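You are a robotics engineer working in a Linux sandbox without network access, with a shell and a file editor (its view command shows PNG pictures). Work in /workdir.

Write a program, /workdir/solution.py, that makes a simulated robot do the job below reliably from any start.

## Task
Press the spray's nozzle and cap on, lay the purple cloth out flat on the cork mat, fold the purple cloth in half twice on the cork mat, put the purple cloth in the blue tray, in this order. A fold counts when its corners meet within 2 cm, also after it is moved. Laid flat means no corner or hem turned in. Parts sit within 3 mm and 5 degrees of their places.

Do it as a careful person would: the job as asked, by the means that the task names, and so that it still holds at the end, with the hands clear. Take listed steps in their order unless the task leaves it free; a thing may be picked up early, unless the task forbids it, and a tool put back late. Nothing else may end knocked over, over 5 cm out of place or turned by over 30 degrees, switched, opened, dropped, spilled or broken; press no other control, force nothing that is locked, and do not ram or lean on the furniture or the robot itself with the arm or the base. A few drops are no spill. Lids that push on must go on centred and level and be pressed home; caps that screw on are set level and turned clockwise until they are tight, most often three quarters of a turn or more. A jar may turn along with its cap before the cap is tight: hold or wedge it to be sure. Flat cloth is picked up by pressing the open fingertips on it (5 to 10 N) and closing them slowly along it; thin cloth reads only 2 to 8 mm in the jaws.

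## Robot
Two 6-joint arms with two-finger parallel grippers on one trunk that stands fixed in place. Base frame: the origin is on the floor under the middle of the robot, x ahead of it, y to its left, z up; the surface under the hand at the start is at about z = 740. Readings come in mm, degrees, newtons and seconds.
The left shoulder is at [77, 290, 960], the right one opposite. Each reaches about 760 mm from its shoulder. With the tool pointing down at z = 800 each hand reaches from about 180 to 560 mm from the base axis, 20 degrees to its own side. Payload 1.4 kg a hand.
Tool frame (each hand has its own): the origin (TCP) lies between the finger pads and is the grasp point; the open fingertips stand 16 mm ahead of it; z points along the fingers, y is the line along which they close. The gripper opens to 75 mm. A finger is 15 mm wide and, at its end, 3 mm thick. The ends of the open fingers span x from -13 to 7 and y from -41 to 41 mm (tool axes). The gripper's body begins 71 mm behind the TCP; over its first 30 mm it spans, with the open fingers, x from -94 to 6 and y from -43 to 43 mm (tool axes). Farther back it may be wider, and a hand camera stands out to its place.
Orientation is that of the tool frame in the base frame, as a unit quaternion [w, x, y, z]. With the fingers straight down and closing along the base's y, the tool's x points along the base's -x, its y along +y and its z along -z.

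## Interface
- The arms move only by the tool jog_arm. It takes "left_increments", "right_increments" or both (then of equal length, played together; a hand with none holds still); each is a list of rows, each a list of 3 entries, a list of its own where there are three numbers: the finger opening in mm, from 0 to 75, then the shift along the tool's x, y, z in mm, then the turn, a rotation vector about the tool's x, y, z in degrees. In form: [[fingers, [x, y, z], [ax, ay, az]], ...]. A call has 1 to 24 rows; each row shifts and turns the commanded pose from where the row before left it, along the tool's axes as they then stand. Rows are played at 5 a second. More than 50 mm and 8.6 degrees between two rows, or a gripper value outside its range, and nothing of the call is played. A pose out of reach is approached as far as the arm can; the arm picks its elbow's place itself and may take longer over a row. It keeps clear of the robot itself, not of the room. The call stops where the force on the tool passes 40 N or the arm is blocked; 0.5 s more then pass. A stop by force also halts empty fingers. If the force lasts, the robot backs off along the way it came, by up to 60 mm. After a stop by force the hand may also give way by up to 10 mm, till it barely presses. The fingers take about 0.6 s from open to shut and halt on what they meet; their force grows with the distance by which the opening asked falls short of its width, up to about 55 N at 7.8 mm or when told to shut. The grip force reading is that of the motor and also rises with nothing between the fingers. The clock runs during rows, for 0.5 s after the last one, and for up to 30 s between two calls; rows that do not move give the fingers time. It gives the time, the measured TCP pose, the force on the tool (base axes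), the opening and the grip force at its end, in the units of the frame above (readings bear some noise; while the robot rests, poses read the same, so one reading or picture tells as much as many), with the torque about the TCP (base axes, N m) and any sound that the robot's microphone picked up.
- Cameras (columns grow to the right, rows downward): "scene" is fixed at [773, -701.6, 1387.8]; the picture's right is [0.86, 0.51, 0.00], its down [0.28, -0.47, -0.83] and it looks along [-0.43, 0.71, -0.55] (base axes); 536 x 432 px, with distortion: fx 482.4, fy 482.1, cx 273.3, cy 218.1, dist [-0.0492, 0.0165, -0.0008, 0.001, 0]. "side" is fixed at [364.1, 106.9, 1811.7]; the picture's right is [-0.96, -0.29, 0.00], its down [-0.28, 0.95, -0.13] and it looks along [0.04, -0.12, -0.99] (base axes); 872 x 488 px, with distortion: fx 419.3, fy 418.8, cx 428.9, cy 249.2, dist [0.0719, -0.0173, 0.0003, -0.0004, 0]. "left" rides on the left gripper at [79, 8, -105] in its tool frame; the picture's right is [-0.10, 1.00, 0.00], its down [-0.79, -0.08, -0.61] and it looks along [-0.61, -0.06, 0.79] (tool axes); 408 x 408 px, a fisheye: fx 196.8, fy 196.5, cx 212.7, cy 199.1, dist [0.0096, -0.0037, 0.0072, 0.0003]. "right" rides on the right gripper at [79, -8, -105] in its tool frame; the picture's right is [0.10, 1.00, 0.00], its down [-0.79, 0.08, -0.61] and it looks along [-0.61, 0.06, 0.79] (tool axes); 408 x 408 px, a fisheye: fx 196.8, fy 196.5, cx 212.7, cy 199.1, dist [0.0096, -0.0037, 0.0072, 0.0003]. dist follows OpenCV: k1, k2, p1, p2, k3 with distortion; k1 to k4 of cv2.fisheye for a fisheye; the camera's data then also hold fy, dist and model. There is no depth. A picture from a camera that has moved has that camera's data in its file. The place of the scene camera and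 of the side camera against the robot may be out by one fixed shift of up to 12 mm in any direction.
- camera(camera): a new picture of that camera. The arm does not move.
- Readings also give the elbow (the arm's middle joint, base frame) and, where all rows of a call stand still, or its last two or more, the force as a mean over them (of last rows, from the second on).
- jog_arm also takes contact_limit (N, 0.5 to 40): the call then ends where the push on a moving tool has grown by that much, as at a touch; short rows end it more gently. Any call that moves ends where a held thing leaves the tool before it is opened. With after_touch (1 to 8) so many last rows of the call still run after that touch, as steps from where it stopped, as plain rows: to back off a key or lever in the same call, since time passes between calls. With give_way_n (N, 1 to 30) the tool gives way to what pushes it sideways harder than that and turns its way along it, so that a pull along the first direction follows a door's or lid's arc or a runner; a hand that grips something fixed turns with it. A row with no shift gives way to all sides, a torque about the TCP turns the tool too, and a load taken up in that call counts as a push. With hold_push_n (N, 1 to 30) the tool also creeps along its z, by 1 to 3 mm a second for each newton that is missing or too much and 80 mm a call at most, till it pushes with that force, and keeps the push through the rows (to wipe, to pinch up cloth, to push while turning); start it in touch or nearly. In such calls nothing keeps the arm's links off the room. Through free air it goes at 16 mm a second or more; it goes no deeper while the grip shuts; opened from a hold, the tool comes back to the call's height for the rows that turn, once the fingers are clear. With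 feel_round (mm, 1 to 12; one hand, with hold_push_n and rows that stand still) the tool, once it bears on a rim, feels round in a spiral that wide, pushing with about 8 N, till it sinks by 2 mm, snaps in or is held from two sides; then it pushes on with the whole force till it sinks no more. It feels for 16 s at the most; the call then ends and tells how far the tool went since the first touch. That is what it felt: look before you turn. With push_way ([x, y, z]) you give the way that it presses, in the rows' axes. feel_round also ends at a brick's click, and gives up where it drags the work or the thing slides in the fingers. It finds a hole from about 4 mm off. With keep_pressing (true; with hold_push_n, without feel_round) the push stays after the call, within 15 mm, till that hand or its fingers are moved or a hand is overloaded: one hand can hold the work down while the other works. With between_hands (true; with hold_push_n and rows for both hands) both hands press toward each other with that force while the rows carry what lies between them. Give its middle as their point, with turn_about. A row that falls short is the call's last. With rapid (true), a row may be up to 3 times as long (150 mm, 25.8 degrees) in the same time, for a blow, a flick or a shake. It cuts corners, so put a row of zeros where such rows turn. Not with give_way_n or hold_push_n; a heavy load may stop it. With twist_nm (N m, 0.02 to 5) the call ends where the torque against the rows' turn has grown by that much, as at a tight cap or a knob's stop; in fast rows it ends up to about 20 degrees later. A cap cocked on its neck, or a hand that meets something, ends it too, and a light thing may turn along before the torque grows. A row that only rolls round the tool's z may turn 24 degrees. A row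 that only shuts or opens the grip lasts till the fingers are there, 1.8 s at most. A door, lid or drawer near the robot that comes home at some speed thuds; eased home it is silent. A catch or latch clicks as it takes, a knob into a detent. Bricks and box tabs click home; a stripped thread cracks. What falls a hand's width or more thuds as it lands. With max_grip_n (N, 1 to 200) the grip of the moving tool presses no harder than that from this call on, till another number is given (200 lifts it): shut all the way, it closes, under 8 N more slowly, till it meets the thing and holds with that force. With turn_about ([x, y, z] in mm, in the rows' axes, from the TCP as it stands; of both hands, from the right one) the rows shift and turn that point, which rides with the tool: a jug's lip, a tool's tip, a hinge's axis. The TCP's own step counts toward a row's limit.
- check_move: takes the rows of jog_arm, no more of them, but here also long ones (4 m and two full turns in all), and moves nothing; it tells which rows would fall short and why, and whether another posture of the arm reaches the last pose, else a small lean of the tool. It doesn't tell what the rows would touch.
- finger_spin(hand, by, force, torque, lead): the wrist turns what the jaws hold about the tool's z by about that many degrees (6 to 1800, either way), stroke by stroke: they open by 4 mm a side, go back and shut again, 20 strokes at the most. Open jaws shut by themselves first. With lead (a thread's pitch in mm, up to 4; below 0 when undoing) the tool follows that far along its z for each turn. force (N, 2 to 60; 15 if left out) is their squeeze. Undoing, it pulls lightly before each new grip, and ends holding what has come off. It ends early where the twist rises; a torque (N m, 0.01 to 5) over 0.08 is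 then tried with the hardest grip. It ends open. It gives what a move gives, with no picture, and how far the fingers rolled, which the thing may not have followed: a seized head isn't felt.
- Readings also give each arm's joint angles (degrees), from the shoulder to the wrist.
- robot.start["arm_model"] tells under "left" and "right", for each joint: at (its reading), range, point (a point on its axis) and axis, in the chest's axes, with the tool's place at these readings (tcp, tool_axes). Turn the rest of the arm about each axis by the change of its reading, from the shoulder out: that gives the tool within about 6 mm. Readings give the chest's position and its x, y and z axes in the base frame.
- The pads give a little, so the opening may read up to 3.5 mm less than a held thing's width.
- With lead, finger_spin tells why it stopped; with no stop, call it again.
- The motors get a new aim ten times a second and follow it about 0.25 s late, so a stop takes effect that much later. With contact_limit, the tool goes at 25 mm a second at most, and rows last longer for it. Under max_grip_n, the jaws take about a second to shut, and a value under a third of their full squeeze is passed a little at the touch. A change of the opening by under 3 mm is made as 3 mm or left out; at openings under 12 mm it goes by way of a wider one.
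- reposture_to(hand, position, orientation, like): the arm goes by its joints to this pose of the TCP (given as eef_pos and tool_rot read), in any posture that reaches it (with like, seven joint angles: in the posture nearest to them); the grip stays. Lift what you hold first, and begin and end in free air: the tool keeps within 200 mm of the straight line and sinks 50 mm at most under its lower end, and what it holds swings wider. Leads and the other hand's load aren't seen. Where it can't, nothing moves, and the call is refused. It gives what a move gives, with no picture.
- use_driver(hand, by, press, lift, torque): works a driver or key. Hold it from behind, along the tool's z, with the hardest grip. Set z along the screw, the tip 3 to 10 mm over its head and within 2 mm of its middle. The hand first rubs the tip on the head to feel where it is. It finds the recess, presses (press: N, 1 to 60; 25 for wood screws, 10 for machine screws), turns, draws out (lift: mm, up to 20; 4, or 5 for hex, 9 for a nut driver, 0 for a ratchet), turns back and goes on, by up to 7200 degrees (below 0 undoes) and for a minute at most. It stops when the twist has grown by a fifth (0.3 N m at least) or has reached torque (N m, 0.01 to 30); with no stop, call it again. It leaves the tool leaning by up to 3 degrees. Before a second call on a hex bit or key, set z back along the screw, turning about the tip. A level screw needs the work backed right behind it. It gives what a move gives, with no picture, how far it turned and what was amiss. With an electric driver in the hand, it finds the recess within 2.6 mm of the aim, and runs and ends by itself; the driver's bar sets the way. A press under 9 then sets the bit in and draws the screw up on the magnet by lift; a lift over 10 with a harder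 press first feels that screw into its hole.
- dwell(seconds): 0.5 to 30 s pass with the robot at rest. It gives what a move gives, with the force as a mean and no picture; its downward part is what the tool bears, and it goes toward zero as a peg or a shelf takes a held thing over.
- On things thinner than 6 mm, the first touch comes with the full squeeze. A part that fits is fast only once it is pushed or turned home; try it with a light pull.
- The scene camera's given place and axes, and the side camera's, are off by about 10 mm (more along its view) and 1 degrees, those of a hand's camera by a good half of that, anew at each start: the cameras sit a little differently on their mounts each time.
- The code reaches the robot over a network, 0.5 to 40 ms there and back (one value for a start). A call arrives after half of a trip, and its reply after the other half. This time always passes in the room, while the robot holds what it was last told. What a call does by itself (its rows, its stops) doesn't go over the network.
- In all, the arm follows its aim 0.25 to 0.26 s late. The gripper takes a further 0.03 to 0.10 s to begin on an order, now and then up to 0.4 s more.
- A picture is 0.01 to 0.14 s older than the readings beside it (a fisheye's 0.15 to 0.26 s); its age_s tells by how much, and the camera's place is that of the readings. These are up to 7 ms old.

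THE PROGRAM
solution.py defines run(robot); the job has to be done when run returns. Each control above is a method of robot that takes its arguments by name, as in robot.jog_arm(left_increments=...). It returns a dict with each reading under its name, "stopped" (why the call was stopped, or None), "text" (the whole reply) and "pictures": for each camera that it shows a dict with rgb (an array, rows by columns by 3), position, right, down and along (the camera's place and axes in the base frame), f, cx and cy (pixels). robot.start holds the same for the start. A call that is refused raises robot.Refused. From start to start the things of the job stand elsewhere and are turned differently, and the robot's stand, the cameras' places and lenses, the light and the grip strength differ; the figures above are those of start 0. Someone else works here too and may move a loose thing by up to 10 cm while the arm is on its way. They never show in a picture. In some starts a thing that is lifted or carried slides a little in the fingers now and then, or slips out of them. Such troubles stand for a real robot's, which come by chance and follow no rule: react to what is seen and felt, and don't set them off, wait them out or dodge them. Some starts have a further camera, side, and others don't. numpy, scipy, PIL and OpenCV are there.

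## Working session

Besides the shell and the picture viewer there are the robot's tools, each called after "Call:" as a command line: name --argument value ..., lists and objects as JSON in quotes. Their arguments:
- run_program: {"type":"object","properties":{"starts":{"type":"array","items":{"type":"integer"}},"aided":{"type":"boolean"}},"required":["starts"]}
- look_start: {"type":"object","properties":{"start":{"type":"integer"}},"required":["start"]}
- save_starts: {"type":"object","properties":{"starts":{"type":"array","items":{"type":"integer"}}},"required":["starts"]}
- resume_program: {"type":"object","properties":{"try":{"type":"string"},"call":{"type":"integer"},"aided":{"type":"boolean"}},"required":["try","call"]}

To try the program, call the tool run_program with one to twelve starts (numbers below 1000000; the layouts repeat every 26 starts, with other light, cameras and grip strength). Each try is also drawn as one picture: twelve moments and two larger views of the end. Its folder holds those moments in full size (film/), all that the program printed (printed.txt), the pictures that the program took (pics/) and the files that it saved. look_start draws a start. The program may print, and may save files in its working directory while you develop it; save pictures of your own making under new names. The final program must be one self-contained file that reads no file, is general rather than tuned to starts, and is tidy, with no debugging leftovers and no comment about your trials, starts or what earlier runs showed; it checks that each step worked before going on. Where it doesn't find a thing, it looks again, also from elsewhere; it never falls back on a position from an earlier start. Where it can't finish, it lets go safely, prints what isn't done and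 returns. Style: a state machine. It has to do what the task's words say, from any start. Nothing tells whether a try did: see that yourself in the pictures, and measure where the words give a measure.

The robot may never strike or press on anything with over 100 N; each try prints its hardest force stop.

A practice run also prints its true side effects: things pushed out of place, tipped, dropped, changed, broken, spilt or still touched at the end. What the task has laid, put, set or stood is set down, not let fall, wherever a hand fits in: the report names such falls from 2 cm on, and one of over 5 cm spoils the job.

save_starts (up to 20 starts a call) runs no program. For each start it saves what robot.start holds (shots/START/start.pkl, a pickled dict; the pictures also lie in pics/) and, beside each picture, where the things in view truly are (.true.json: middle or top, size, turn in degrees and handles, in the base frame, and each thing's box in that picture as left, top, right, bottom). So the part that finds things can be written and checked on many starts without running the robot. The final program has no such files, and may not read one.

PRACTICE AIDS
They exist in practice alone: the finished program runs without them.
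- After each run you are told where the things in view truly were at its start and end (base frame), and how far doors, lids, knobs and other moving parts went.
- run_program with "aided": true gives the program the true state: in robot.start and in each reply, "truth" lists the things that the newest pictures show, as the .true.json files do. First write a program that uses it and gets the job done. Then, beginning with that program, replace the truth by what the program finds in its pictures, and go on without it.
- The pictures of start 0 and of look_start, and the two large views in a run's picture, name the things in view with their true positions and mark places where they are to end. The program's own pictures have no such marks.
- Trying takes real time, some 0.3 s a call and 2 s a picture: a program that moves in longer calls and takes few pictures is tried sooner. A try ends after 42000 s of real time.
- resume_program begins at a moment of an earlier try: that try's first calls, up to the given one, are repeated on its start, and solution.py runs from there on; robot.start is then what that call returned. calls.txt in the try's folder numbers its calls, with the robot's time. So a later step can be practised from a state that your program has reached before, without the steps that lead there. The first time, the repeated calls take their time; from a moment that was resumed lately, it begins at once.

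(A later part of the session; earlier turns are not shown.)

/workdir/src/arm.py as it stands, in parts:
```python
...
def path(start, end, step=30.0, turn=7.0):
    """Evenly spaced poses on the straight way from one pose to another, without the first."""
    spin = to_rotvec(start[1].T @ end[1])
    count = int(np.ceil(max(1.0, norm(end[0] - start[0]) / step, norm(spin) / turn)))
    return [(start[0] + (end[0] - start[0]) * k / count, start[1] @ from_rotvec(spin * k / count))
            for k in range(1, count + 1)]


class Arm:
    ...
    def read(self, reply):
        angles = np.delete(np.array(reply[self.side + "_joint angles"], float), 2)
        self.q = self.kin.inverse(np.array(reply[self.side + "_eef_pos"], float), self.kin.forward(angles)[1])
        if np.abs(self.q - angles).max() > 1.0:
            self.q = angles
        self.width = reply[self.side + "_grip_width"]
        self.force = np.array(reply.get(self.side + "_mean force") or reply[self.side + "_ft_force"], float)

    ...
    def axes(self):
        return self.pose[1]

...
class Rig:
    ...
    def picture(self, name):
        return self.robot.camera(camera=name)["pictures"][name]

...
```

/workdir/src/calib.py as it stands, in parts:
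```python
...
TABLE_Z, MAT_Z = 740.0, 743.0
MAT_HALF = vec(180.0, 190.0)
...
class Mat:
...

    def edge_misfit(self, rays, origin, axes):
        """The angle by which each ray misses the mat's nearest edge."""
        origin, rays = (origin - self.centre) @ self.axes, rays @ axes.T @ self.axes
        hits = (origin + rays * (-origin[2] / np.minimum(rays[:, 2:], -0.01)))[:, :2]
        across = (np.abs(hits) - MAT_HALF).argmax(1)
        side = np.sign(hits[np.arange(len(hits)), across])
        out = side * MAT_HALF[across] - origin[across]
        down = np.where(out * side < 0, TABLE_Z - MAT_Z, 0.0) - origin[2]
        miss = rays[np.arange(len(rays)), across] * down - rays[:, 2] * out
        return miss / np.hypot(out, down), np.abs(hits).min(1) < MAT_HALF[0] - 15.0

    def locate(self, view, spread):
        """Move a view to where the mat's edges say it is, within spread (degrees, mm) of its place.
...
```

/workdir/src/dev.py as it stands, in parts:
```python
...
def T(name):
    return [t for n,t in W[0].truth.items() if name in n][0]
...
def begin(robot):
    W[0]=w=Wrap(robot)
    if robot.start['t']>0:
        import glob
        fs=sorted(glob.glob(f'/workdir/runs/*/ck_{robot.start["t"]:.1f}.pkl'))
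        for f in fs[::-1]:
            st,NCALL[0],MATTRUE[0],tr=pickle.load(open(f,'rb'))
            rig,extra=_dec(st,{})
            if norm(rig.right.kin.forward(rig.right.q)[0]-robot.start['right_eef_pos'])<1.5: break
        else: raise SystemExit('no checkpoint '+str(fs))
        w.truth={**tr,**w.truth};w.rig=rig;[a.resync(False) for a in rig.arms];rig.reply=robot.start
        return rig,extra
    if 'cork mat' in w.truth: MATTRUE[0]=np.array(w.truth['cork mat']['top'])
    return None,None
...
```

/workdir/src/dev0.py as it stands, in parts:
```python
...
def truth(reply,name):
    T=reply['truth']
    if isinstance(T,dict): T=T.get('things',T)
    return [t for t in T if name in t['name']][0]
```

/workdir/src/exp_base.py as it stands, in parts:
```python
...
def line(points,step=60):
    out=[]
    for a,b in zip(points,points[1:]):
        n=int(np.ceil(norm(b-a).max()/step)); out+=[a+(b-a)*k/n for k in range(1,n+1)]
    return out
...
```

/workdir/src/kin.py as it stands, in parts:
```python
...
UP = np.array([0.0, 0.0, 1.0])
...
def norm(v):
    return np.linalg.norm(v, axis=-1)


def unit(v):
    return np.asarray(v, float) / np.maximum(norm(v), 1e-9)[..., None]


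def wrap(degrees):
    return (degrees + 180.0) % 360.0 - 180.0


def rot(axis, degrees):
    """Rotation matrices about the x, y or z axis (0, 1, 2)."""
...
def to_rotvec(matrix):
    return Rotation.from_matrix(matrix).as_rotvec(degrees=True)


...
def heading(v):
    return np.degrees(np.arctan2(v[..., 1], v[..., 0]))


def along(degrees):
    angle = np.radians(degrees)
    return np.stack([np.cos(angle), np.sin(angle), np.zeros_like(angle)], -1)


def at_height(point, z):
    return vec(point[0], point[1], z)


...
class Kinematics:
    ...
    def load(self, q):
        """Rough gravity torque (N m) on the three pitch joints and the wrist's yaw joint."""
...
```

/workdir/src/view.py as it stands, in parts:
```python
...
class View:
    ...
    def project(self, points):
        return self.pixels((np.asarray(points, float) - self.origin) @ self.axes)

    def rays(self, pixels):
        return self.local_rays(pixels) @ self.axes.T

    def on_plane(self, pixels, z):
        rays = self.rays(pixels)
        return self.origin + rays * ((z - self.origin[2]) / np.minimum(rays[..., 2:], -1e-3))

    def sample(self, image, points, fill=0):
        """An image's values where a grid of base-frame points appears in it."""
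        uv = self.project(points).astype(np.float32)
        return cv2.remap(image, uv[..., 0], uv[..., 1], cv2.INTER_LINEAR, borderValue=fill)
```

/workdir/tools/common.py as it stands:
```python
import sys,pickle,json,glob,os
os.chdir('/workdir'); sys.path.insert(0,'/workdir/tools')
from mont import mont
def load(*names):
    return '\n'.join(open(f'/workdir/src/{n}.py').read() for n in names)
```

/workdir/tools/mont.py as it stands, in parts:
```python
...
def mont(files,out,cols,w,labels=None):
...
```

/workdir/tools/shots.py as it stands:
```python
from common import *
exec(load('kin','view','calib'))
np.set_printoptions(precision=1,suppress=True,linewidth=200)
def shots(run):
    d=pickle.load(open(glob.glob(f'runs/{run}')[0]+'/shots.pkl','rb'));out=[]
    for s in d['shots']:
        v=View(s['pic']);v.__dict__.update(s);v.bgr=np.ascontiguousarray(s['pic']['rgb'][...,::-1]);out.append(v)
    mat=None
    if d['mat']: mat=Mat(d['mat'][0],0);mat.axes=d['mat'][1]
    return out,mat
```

View /workdir/view/a.png

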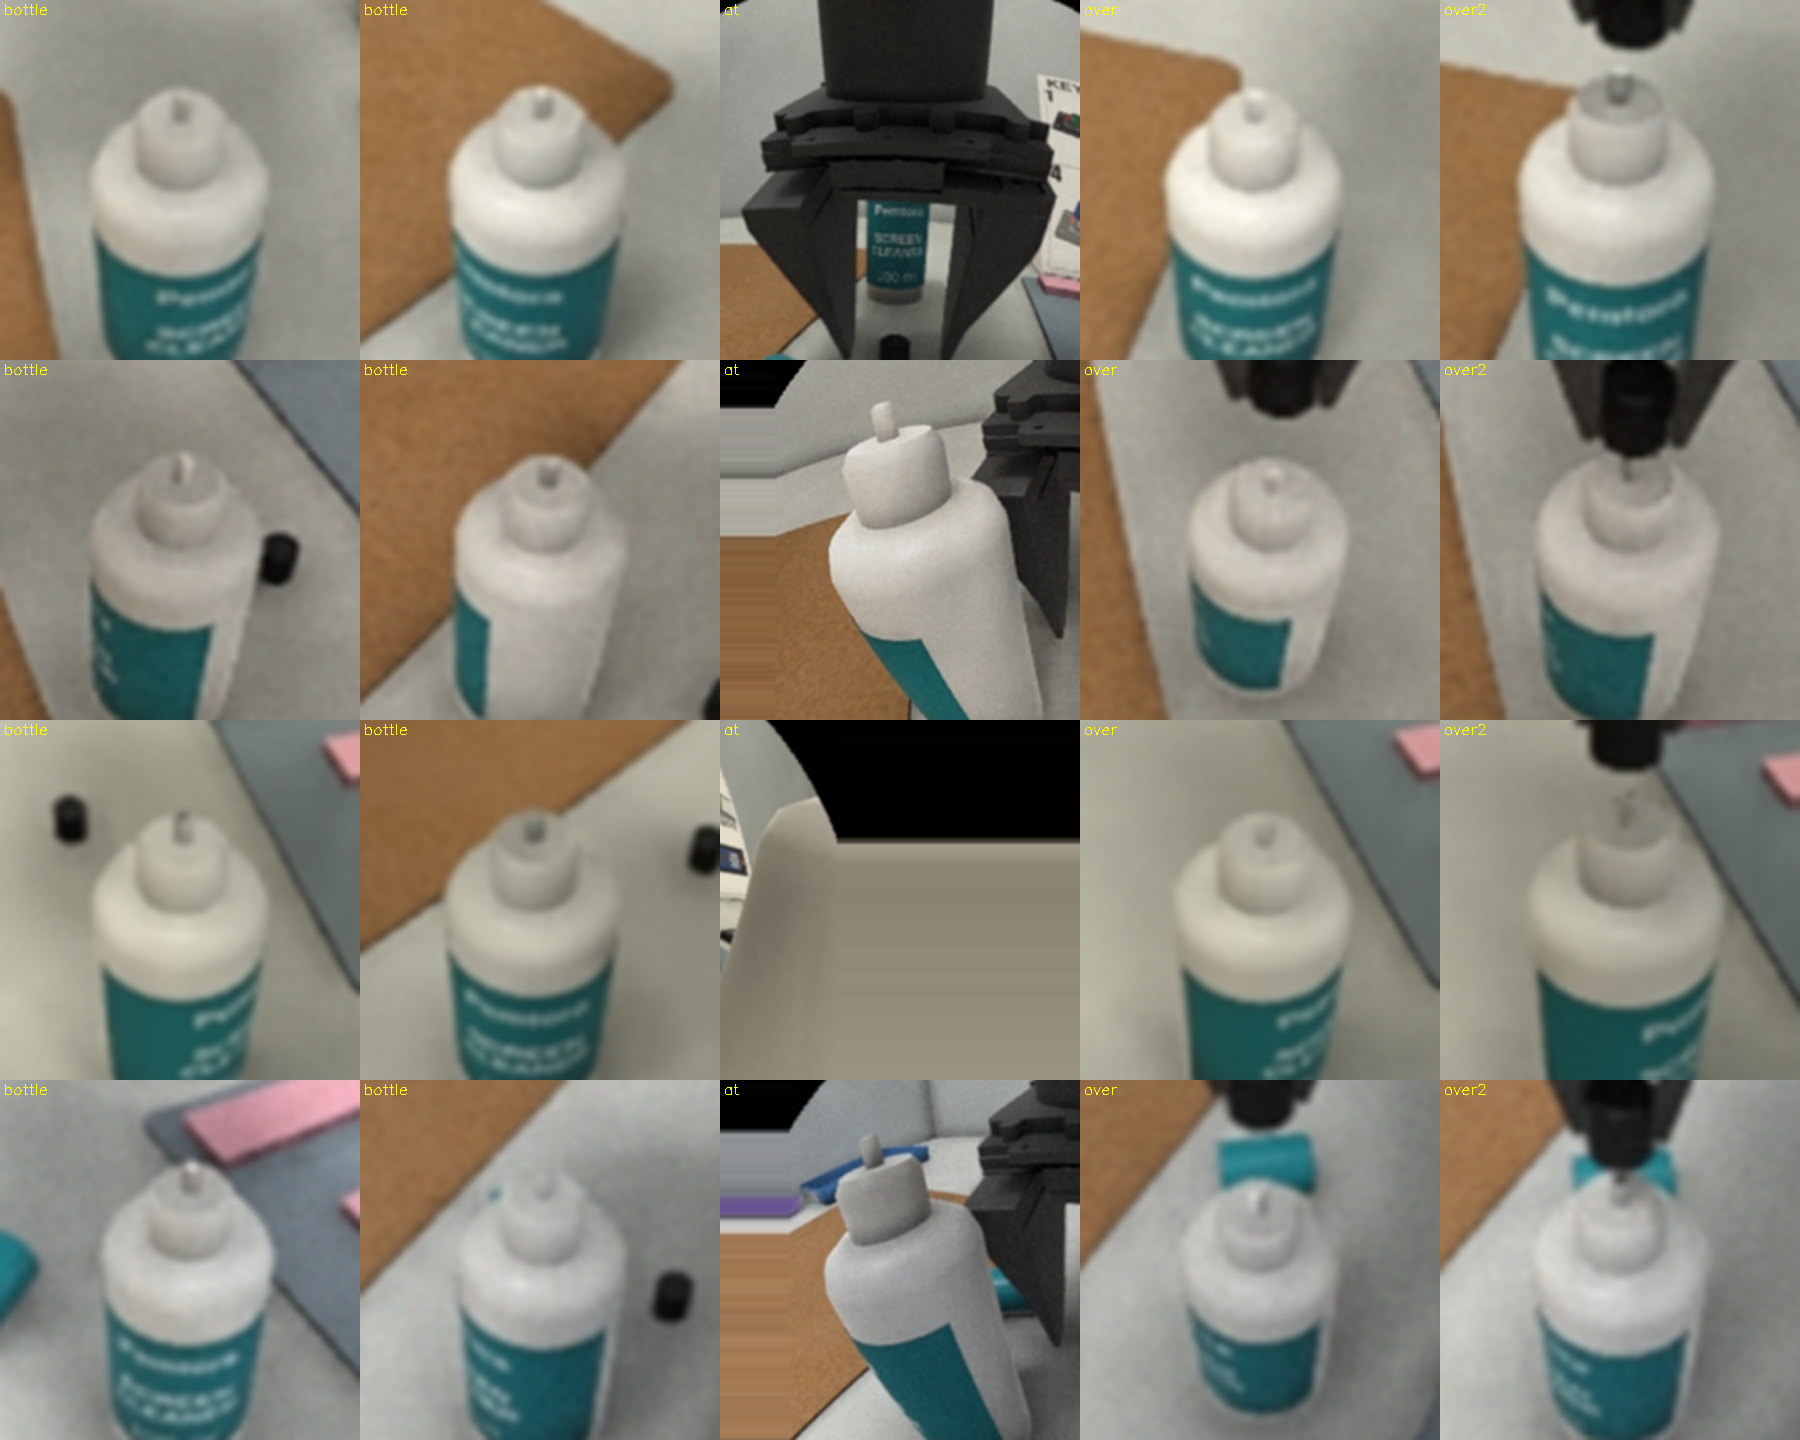

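```bash
cd /workdir && cat > /tmp/z.py <<'E'
import sys; sys.path.insert(0,'/workdir/tools')
from shots import *
ims=[];lab=[]
for run,tags in (('016_start1',('at','pre2')),('016_start13',('at',)),('016_start0',('cap','over2')),('016_start2',('pre',))):
    S,mat=shots(run); m0=np.array(S[-1].truth['cork mat']['top'])
    for tag in tags:
        s=[s for s in S if s.tag==tag][0]
        o=s.origin.copy(); ok=mat.locate(s,(0.2,1.0)) is not None
        b=mat.centre+(np.array(s.truth['screen spray bottle']['centre'])-m0)@mat.axes.T
        d=unit(at_height(s.origin-b,0)); print(run,tag,ok,s.origin-o,s.origin-b)
        r,z=np.meshgrid(np.arange(-35,35,.2),np.arange(865,730,-.2))
        P=at_height(b,0)+r[...,None]*np.cross(UP,d)+z[...,None]*UP
        a=s.sample(s.bgr,P)
        t=np.arcsin(np.clip(r/21,-1,1)); P=at_height(b,0)+21*(np.sin(t)[...,None]*np.cross(UP,d)+np.cos(t)[...,None]*d)+z[...,None]*UP
        c=s.sample(s.bgr,P)
        for im in (a,c):
            for zz in range(740,865,10): cv2.line(im,(0,int((865-zz)*5)),(14,int((865-zz)*5)),(0,0,255),1); cv2.putText(im,str(zz),(15,int((865-zz)*5)+4),0,.4,(0,0,255),1)
            for rr in range(-30,31,10): cv2.line(im,(int((rr+35)*5),0),(int((rr+35)*5),675 if rr==0 else 25),(0,0,255),1)
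        ims.append(np.vstack([a,c]));lab.append(tag)
mont(ims,'view/a.png',6,320,lab)
E
python3 /tmp/z.py
```

```text
016_start1 at True [-0.6  3.1  0. ] [-62.  -20.6  60.4]
016_start1 pre2 True [-0.4  2.2  0.1] [-60.7 -20.5  78.3]
016_start13 at False [0. 0. 0.] [-28.8 -70.7  62. ]
016_start0 cap True [-0.2  1.1 -0.3] [-267.8   17.6  103.9]
016_start0 over2 True [ 0.1 -0.5 -0.2] [-120.8  -29.2  146.6]
016_start2 pre True [-0.2  1.6 -0.2] [-5.1 52.5 67.7]
```

View /workdir/view/a.png

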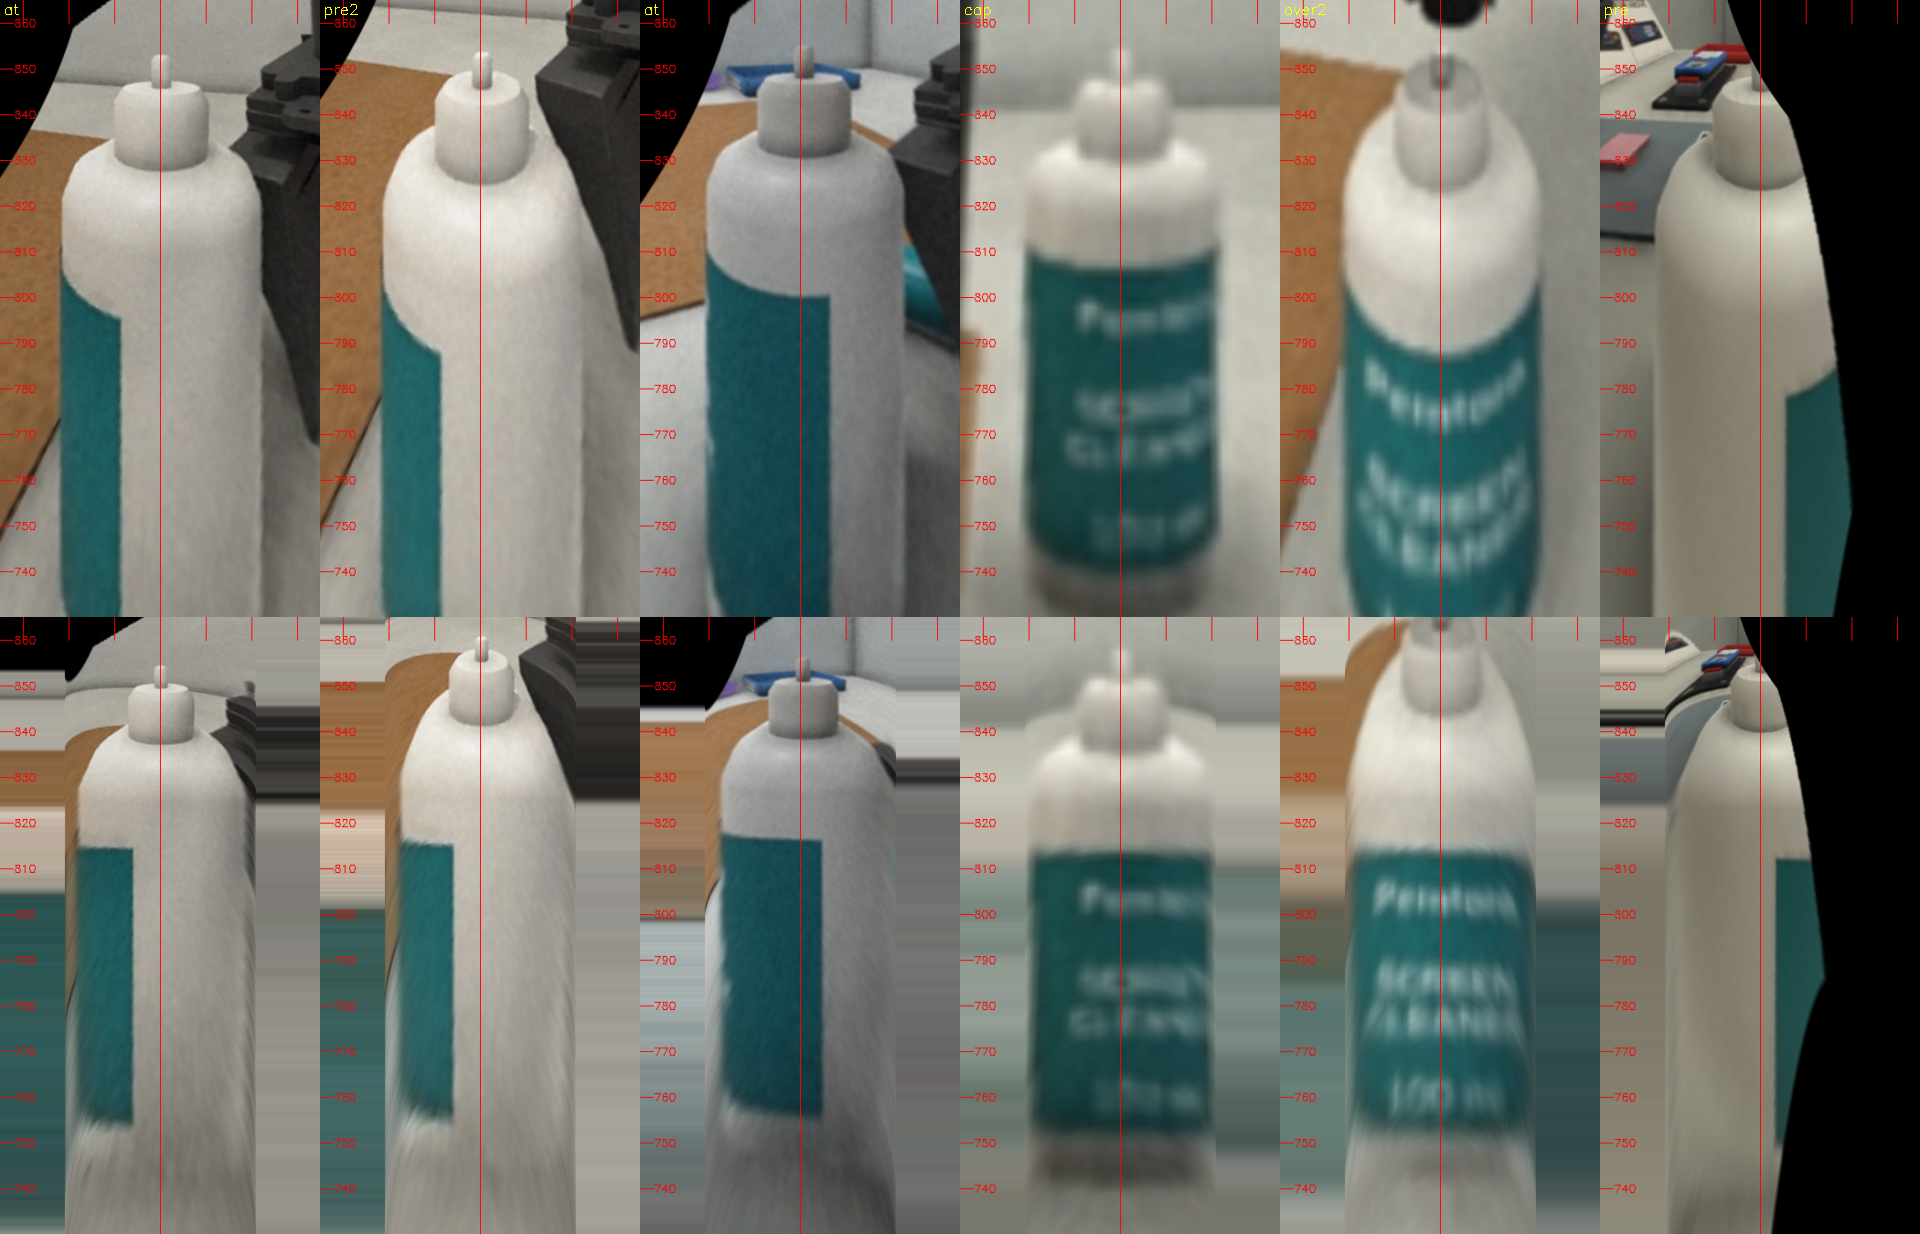

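```bash
cd /workdir
python3 - <<'E'
import json,glob,numpy as np,collections
R=collections.defaultdict(set)
for s in range(26):
    d={}
    for f in glob.glob(f'shots/{s}/pics/*.true.json'):
        j=json.load(open(f))
        for t in (j if isinstance(j,list) else j.get('things',j)):
            if 'centre' in t or t['name'] not in d: d[t['name']]=t
    m=np.array(d['cork mat']['top'])
    for k,t in d.items():
        if 'spray' in k or 'cloth' in k or 'centre' not in t: continue
        R[k].add((tuple((np.array(t['centre'])-m)[:2]),tuple(t['size']),t['yaw'],tuple(t.get('foot_top_z',()))))
for k,v in R.items(): print(k,[[tuple(map(float,x)) if isinstance(x,tuple) else x for x in y] for y in v])
E
```

```text
new display [[(-47.0, -386.0), (40.0, 33.0, 4.0), -90.0, (753.0, 757.0)]]
cracked display [[(20.0, -537.0), (40.0, 33.0, 4.0), -90.0, (773.0, 777.0)]]
blue keypad cover [[(20.0, -563.0), (112.0, 47.0, 7.0), -90.0, (773.0, 780.0)]]
small parts board [[(25.0, -386.0), (116.0, 220.0, 13.0), -90.0, (740.0, 753.0)]]
red scrap tray [[(25.0, -731.0), (95.0, 120.0, 24.0), -90.0, (740.0, 764.0)]]
blue tray [[(195.0, 330.0), (220.0, 220.0, 30.0), -90.0, (740.0, 770.0)]]
keypad cellphone leaflet [[(259.0, -563.0), (420.0, 193.0, 265.0), -90.0, (740.0, 1005.0)]]
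steel display retainer [[(20.0, -537.0), (46.0, 39.0, 5.0), -90.0, (773.0, 778.0)]]
```

```bash
cd /workdir && cat > /tmp/z.py <<'E'
import sys; sys.path.insert(0,'/workdir/tools')
from shots import *
ims=[];lab=[]
for run in ('016_start0','016_start1','016_start2','016_start13'):
    S,mat=shots(run); m0=np.array(S[-1].truth['cork mat']['top'])
    for s in S:
        if s.tag in('cap','survey0','survey1','survey2','bottle') :
            t=S[-1].truth['teal spray cap']
            b=mat.centre+(np.array(t['centre'])-m0)@mat.axes.T
            u,v=s.project(b).astype(int)
            r=int(30*197/norm(b-s.origin))
            im=cv2.getRectSubPix(s.bgr,(2*r,2*r),(float(u),float(v)))
            ims.append(im[::-1,::-1].copy());lab.append(f"{wrap(heading(s.origin-b)-t['yaw']):.0f} d{norm(b-s.origin):.0f}")
mont(ims,'view/a.png',7,220,lab)
E
python3 /tmp/z.py
```

```text
(no output)
```

View /workdir/view/a.png

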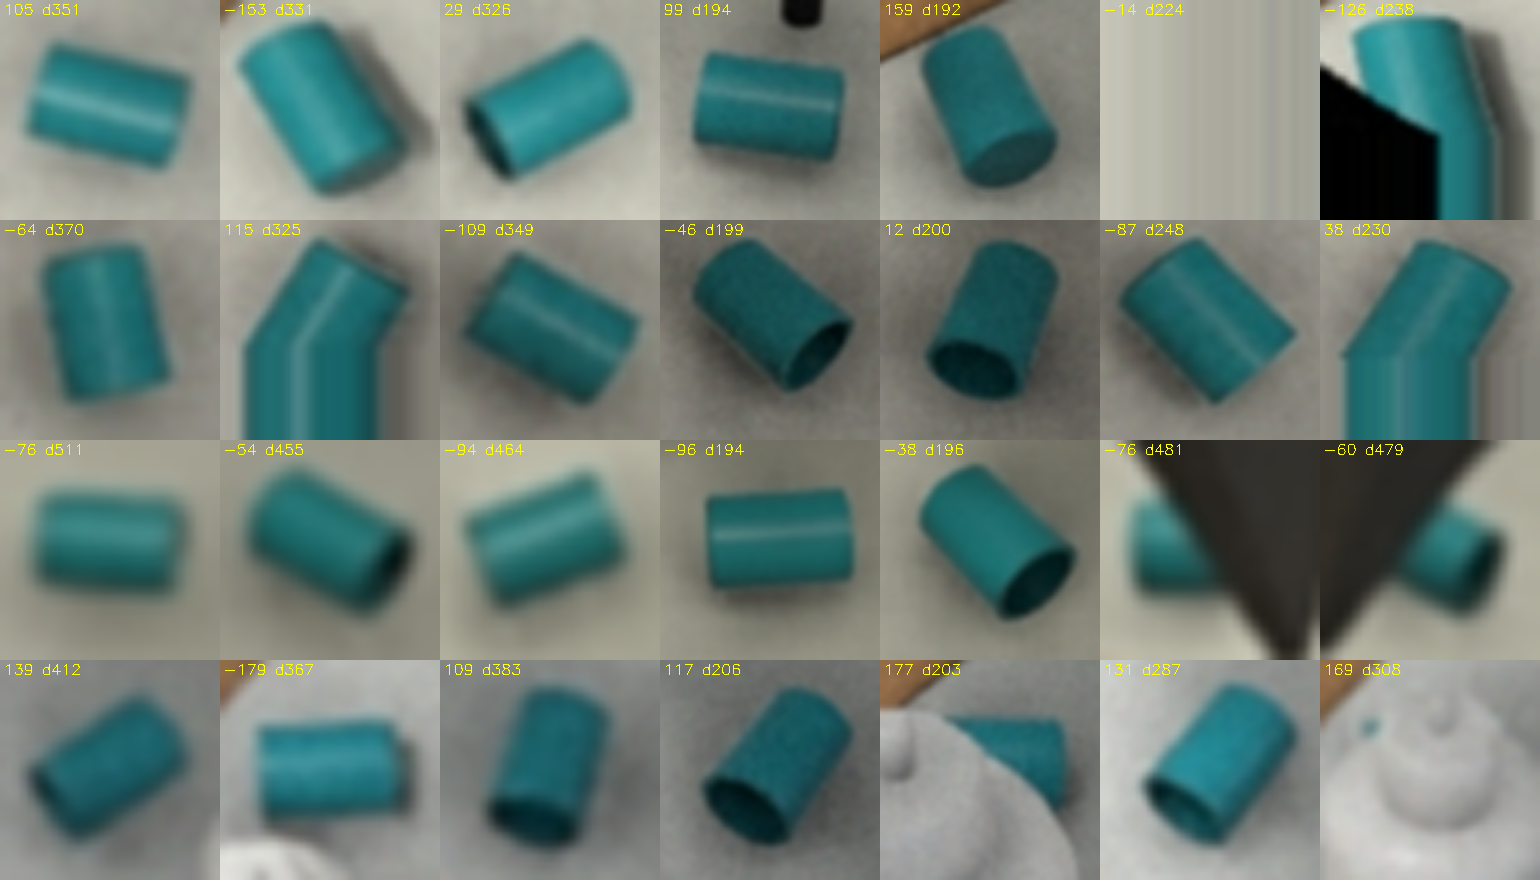

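```bash
cd /workdir && cat > src/parts.py <<'E'


# ---------------------------------------------------------------- seeing the spray's parts

def teal(image):
    """How far green and blue stand above red, and the pixels of the label's and cap's colour."""
    red, green, blue = np.moveaxis(image, -1, 0)
    rise = np.minimum(green, blue) - red
    return rise, (rise > 0.3 * green + 0.02) & (np.abs(blue - green) < 0.6 * rise)


def black(image):
    """How dark each pixel is, and the pixels of the nozzle's colour."""
    return -0.35 * np.minimum(image[..., 0], 1.0), image.max(-1) < 0.3


def at_pixels(image, pixels):
    pixels = pixels.astype(np.float32).reshape(-1, pixels.shape[-2], 2)
    return cv2.remap(image.astype(np.float32), pixels[..., 0], pixels[..., 1], cv2.INTER_CUBIC, borderMode=cv2.BORDER_REPLICATE)


class Cylinder:
    """A round part of one colour, fitted to its outline in any number of views."""

    solid = True

    def __init__(self, centre, axis=UP):
        self.centre, self.axis = np.array(centre, float), axis

    def contour(self, view):
        """Points on the outline, with their outward normals and lengths in the picture."""
        height = (view.origin - self.centre) @ self.axis
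        eye = view.origin - self.centre - height * self.axis
        edge, half = np.arccos(self.radius / max(norm(eye), self.radius)), self.length / 2
        upper = 2 * np.pi - edge if self.solid and height > half else -edge
        lower = edge - 2 * np.pi if self.solid and height < -half else edge
        legs = [(edge, -half, edge, half), (edge, half, upper, half), (-edge, half, -edge, -half), (-edge, -half, lower, -half)]
        angle, offset = np.vstack([np.linspace(leg[:2], leg[2:], 16, endpoint=False) for leg in legs]).T[..., None]
        points = self.centre + offset * self.axis + self.radius * (
            np.cos(angle) * unit(eye) + np.sin(angle) * np.cross(self.axis, unit(eye)))
        pixels = view.project(points)
        normals = (np.roll(pixels, -1, 0) - np.roll(pixels, 1, 0))[:, ::-1] * [0.5, -0.5]
        return points, unit(normals) * np.sign((normals * (pixels - pixels.mean(0))).sum()), norm(normals)

    def scale(self, view):
        return view.focal[0] / norm(self.centre - view.origin)

    def scores(self, view, contrast, shifts, step):
        """How well the outline lies on the colour's edge, for each shift of the part."""
        points, normals, lengths = self.contour(view)
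        pixels, reach = view.project(points + shifts[:, None]), 0.8 + step * self.scale(view)
        rise = sum(at_pixels(contrast, pixels - gap * normals) - at_pixels(contrast, pixels + gap * normals)
                   for gap in (reach, 0.45 * reach))
        return np.tanh(np.maximum(rise, 0.0) / 0.5) @ lengths

    def fit(self, views, steps=(3.0, 1.0, 0.3, 0.1)):
        """Slide the part, and turn it if it lies on its side, till its outline fits the views."""
        contrasts = [self.colour(view.image)[0] for view in views]
        grid = np.array([(x, y, 0.0) for x in range(-4, 5) for y in range(-4, 5)])
        for step in steps:
            turns = [0.0] if self.axis[2] else np.arange(-3, 4) * step * 9.0 / (1.0 + 2.0 * (step < 2.0))
            tried = [type(self)(self.centre, rot(2, turn) @ self.axis) for turn in turns]
            scores = np.array([sum(part.scores(view, contrast, grid * step, step) for view, contrast in zip(views, contrasts))
                               for part in tried])
            turn, shift = np.unravel_index(scores.argmax(), scores.shape)
            self.centre, self.axis = self.centre + grid[shift] * step, tried[turn].axis
        return self

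    def agreement(self, view):
        """The share of the outline that has the part's colour inside it and an edge on it."""
        points, normals, lengths = self.contour(view)
        contrast, mask = self.colour(view.image)
        pixels, gap = view.project(points), 1.0 + 0.8 * self.scale(view)
        inside, outside = pixels - gap * normals, pixels + gap * normals
        good = (at_pixels(contrast, inside) - at_pixels(contrast, outside) > 0.06) & (at_pixels(mask, inside - 0.5 * normals) > 0.5)
        return float((good & view.shows(pixels))[0] @ lengths / lengths.sum())

    @classmethod
    def find(cls, views, mat):
        """The best fit among the patches of the part's colour and size on the bench, or None."""
        found = []
        for view in views:
            count, _, stats, middles = cv2.connectedComponentsWithStats(cls.colour(view.image)[1].astype(np.uint8))
            for area, middle in zip(stats[1:, 4], middles[1:]):
                part = cls(view.on_plane(middle, TABLE_Z + cls.height), along(0.0) if cls is Cap else UP)
                size = area / part.scale(view) ** 2 / (2.0 * cls.radius * cls.length)
                if (0.15 < size < 2.5 and area > 12 and mat.near(part.centre)
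                        and all(norm(part.centre - other.centre) > cls.radius for other in found)):
                    part.fit(views, (4.0, 3.0)[:1 + (cls is not Nozzle)])
                    part.centre[2] = mat.ground(part.centre) + cls.height
                    found.append(part.fit(views, (2.5, 0.8)))
        support = [np.sort([part.agreement(view) for view in views])[-2:].mean() for part in found]
        log(cls.__name__, [(p.centre.round(1).tolist(), round(s, 2)) for p, s in zip(found, support)])
        return found[int(np.argmax(support))] if found and max(support) > cls.enough else None


class Nozzle(Cylinder):
    radius, length, height, enough = 7.0, 16.0, 8.0, 0.5
    colour = staticmethod(black)


class Bottle(Cylinder):
    """The bottle, known by its label."""

    radius, length, height, enough = 21.2, 60.5, 43.5, 0.3
    colour = staticmethod(teal)
    solid = False


class Cap(Cylinder):
    """The cap; once it is oriented, its axis points out of its open end."""

    radius, length, height, enough = 13.0, 36.0, 13.0, 0.6
    colour = staticmethod(teal)

    def orient(self, views):
        """Tell the open end by the shade inside it. Returns whether a view showed an end well enough."""
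        votes = []
        for view in views:
            facing = unit(view.origin - self.centre) @ self.axis
            end, across = np.sign(facing) * self.axis, np.cross(UP, self.axis)
            face = [self.centre + end * 18.0 + across * a + UP * b for a in (-4.0, 0.0, 4.0) for b in (1.0, 3.0, 5.0)]
            side = [self.centre + end * a + UP * 13.0 + across * b for a in (-8.0, 0.0, 8.0) for b in (-4.0, 0.0, 4.0)]
            shade, light = (np.median(at_pixels(view.image[..., 1], view.project(points))) for points in (face, side))
            if abs(facing) * self.scale(view) > 0.25 and self.agreement(view) > 0.7:
                votes.append(np.sign(facing) * np.clip(0.55 - shade / light, -0.25, 0.25))
                log('   end', round(facing, 2), round(self.scale(view), 2), round(shade / light, 2))
        self.axis = self.axis * (-1.0 if sum(votes) < 0.0 else 1.0)
        return abs(sum(votes)) > 0.15
E
python3 - <<'E'
s=open('/workdir/src/view.py').read()
s=s.replace('''    def rays(self, pixels):''','''    def shows(self, pixels):
        """Whether pixels lie inside the picture and the lens's circle."""
        inside = ((pixels > 1.0) & (pixels < np.array(self.image.shape[1::-1]) - 2.0)).all(-1)
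        return inside & ((norm((pixels - self.centre) / self.focal) < 1.08) | (not self.fisheye))

    def rays(self, pixels):''')
open('/workdir/src/view.py','w').write(s)
s=open('/workdir/src/calib.py').read()
s=s.replace('''    def edge_misfit(self''','''    def local(self, points):
        return ((points - self.centre) @ self.axes)[..., :2]

    def ground(self, point):
        return MAT_Z if (np.abs(self.local(point)) < MAT_HALF).all() else TABLE_Z

    def near(self, point):
        """Whether a point lies on the part of the bench where the job's things can be."""
        return bool((np.abs(self.local(point) - [80.0, 0.0]) < [300.0, 500.0]).all())

    def edge_misfit(self''')
open('/workdir/src/calib.py','w').write(s)
E
cat > /tmp/z.py <<'E'
import sys; sys.path.insert(0,'/workdir/tools')
from shots import *
log=print
exec(load('parts'))
for run in ('016_start0','016_start1','016_start2','016_start13'):
    S,mat=shots(run); m0=np.array(S[-1].truth['cork mat']['top'])
    V=[s for s in S if s.tag.startswith('survey')]
    tw=lambda s,n: mat.centre+(np.array(s.truth[n]['centre'])-m0)@mat.axes.T
    t0=time.time()
    b,n,c=[k.find(V,mat) for k in (Bottle,Nozzle,Cap)]
    print(run,'t',round(time.time()-t0,1),[(p.centre-tw(V[-1],nm))[:2] if p else None for p,nm in((b,'screen spray bottle'),(n,'black spray nozzle'),(c,'teal spray cap'))],heading(c.axis))
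    print(c.orient(V+[s for s in S if s.tag=='cap']),heading(c.axis))
    for s in S:
        if s.tag in ('cap','bottle','pre','pre2','at','held','lifted','over','over2','touch'):
            (p,A),w,q,(mo,mR)=s.arms['right']
            ok=mat.locate(s,(0.3,2.0)) is not None
            A2=s.axes@mR.T; p2=s.origin-A2@mo
            bb=Bottle(b.centre).fit([s],(1,.3,.1)); nn=Nozzle(n.centre).fit([s],(1,.3,.1))
            print('  ',s.tag.ljust(6),ok,'trim',p2-p,to_rotvec(A2@A.T),'bottle',(bb.centre-tw(V[-1],'screen spray bottle'))[:2],round(bb.agreement(s),2),'nozzle',(nn.centre-tw(V[-1],'black spray nozzle'))[:2],round(nn.agreement(s),2))
E
python3 /tmp/z.py
```

```text
Bottle [([353.1, -244.7, 783.5], np.float64(0.5)), ([490.8, -238.3, 783.5], np.float64(0.7))]
Nozzle [([394.4, -261.3, 748.0], np.float64(0.87)), ([753.3, 5.0, 748.0], np.float64(0.06))]
Cap [([346.0, -242.7, 753.0], np.float64(0.94)), ([490.0, -239.6, 753.0], np.float64(0.69))]
016_start0 t 0.3 [array([-0.6, -0.9]), array([-0.1, -0.6]), array([-0.4,  0.2])] -108.0
   end 0.59 1.02 0.64
False 72.00000000000001
   cap    True trim [-0.4  1.4 -0.5] [-0.1  0.1  0.1] bottle [-0.4 -0.5] 0.82 nozzle [-0.1  0.1] 1.0
   cap    True trim [-0.2  0.5 -0.8] [ 0.1 -0.   0.1] bottle [-1.2  0.3] 0.68 nozzle [-0.2  0.1] 1.0
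   bottle True trim [0.2 0.4 0.2] [-0. -0.  0.] bottle [-0.  -0.4] 0.72 nozzle [ 0.3 -0.1] 0.64
   bottle True trim [-0.4 -0.  -1. ] [-0.1  0.1 -0.1] bottle [-0.4 -0.2] 0.78 nozzle [ 0.1 -0.4] 0.38
   pre    True trim [-0.   0.2 -0.4] [ 0.  -0.1 -0. ] bottle [0.3 0.4] 0.94 nozzle [0.8 0. ] 1.0
   pre2   True trim [-0.2  0.2 -0.3] [ 0.   0.1 -0. ] bottle [1.7 0.1] 0.97 nozzle [ 1.5 -0.3] 1.0
   at     True trim [-0.2  0.  -0.5] [-0.   0.1 -0. ] bottle [1.6 0.1] 0.66 nozzle [1.6 0. ] 1.0
   held   True trim [-0.6  1.1 -1.4] [-0.1  0.2  0.1] bottle [-3.   4.7] 0.29 nozzle [1.4 1.1] 0.59
   lifted True trim [-0.1 -0.2 -0.5] [ 0. -0. -0.] bottle [-0.2 -0.1] 0.84 nozzle [-0.3  2.9] 0.0
   over   True trim [ 0.3 -0.9 -0.1] [-0.  -0.  -0.1] bottle [-0.  -0.3] 0.75 nozzle [-4.6  1.3] 0.0
   over2  True trim [ 0.3 -0.8 -0.3] [ 0.  -0.  -0.1] bottle [-0.  -0.3] 0.83 nozzle [-1.4 -4. ] 0.0
   touch  True trim [ 0.5 -0.5  0.1] [-0.  -0.1 -0. ] bottle [-0.2 -0.3] 0.84 nozzle [0.5 2.5] 0.0
Bottle [([401.2, -332.1, 783.5], np.float64(0.4)), ([486.8, -289.5, 783.5], np.float64(0.43))]
Nozzle [([444.5, 218.3, 748.0], np.float64(0.17)), ([515.7, -348.5, 748.0], np.float64(0.94)), ([494.7, 232.0, 748.0], np.float64(0.7)), ([883.7, -151.0, 748.0], np.float64(0.0)), ([445.7, 217.9, 748.0], np.float64(0.12))]
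Cap [([401.7, -326.8, 753.0], np.float64(0.94)), ([481.2, -272.0, 753.0], np.float64(0.23)), ([481.7, -272.1, 753.0], np.float64(0.26))]
016_start1 t 0.6 [array([-0.1,  0.1]), array([0.2, 0.3]), array([0.1, 0.3])] 7.2
False 7.2
   cap    True trim [-2.7  3.5 -1.8] [0.1 0.3 0.1] bottle [-1.7 -0.8] 0.5 nozzle [-2.   0.8] 1.0
   cap    True trim [-2.4  1.6 -1.3] [-0.1  0.2  0. ] bottle [-0.1 -0.4] 0.38 nozzle [-1.3  0.2] 0.76
   bottle True trim [-0.4  0.5 -0.5] [-0.   0.1 -0. ] bottle [ 0.1 -0.2] 0.43 nozzle [-0.4  0.7] 1.0
   bottle True trim [-0.6  0.9 -0.3] [-0.1  0.   0. ] bottle [0.3 0. ] 0.27 nozzle [-0.6  0.4] 1.0
   pre    True trim [-0.3  2.6  0.4] [0.  0.1 0. ] bottle [ 1.  -0.2] 0.33 nozzle [0.1 0.7] 1.0
   pre2   True trim [-0.6  2.7 -0.1] [-0.   0.1  0.2] bottle [1. 0.] 0.35 nozzle [0. 1.] 1.0
   at     True trim [-0.9  3.8 -0.6] [0.  0.2 0.2] bottle [0.5 0.2] 0.37 nozzle [-0.3  1.1] 1.0
   held   True trim [-0.5  2.5  0.1] [0.1 0.1 0. ] bottle [1.  0.2] 0.37 nozzle [1.9 0.6] 0.9
   lifted True trim [-0.6  0.9 -0.4] [-0.   0.1 -0. ] bottle [-0.1 -0.4] 0.18 nozzle [ 5.1 -0.6] 0.0
   over   True trim [-1.3  2.6 -0.1] [0.1 0.1 0.2] bottle [-0.7 -0.6] 0.42 nozzle [4.  5.9] 0.0
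   over2  True trim [-0.3  2.5 -0.6] [-0.   0.1  0.3] bottle [-0.3 -0.5] 0.43 nozzle [3.2 4.7] 0.0
   touch  True trim [-0.3  2.7 -0.5] [-0.   0.1  0.2] bottle [ 1.5 -1.1] 0.43 nozzle [2.9 5.4] 0.0
Bottle [([582.0, -210.1, 783.5], np.float64(0.22))]
Nozzle [([198.1, -170.0, 748.0], np.float64(0.0)), ([352.4, 208.1, 748.0], np.float64(0.03)), ([419.6, -259.0, 748.0], np.float64(0.95)), ([536.9, -124.1, 751.0], np.float64(0.1)), ([381.4, 220.3, 748.0], np.float64(0.06))]
Cap [([304.1, -275.8, 753.0], np.float64(0.36)), ([616.5, -214.2, 753.0], np.float64(0.92))]
016_start2 t 0.5 [None, array([ 0.1, -0.4]), array([ 1.5, -0.4])] -100.8
   end 0.51 1.0 0.3
True -100.8Traceback (most recent call last):
  File "/tmp/z.py", line 18, in <module>
    bb=Bottle(b.centre).fit([s],(1,.3,.1)); nn=Nozzle(n.centre).fit([s],(1,.3,.1))
              ^^^^^^^^
AttributeError: 'NoneType' object has no attribute 'centre'
```

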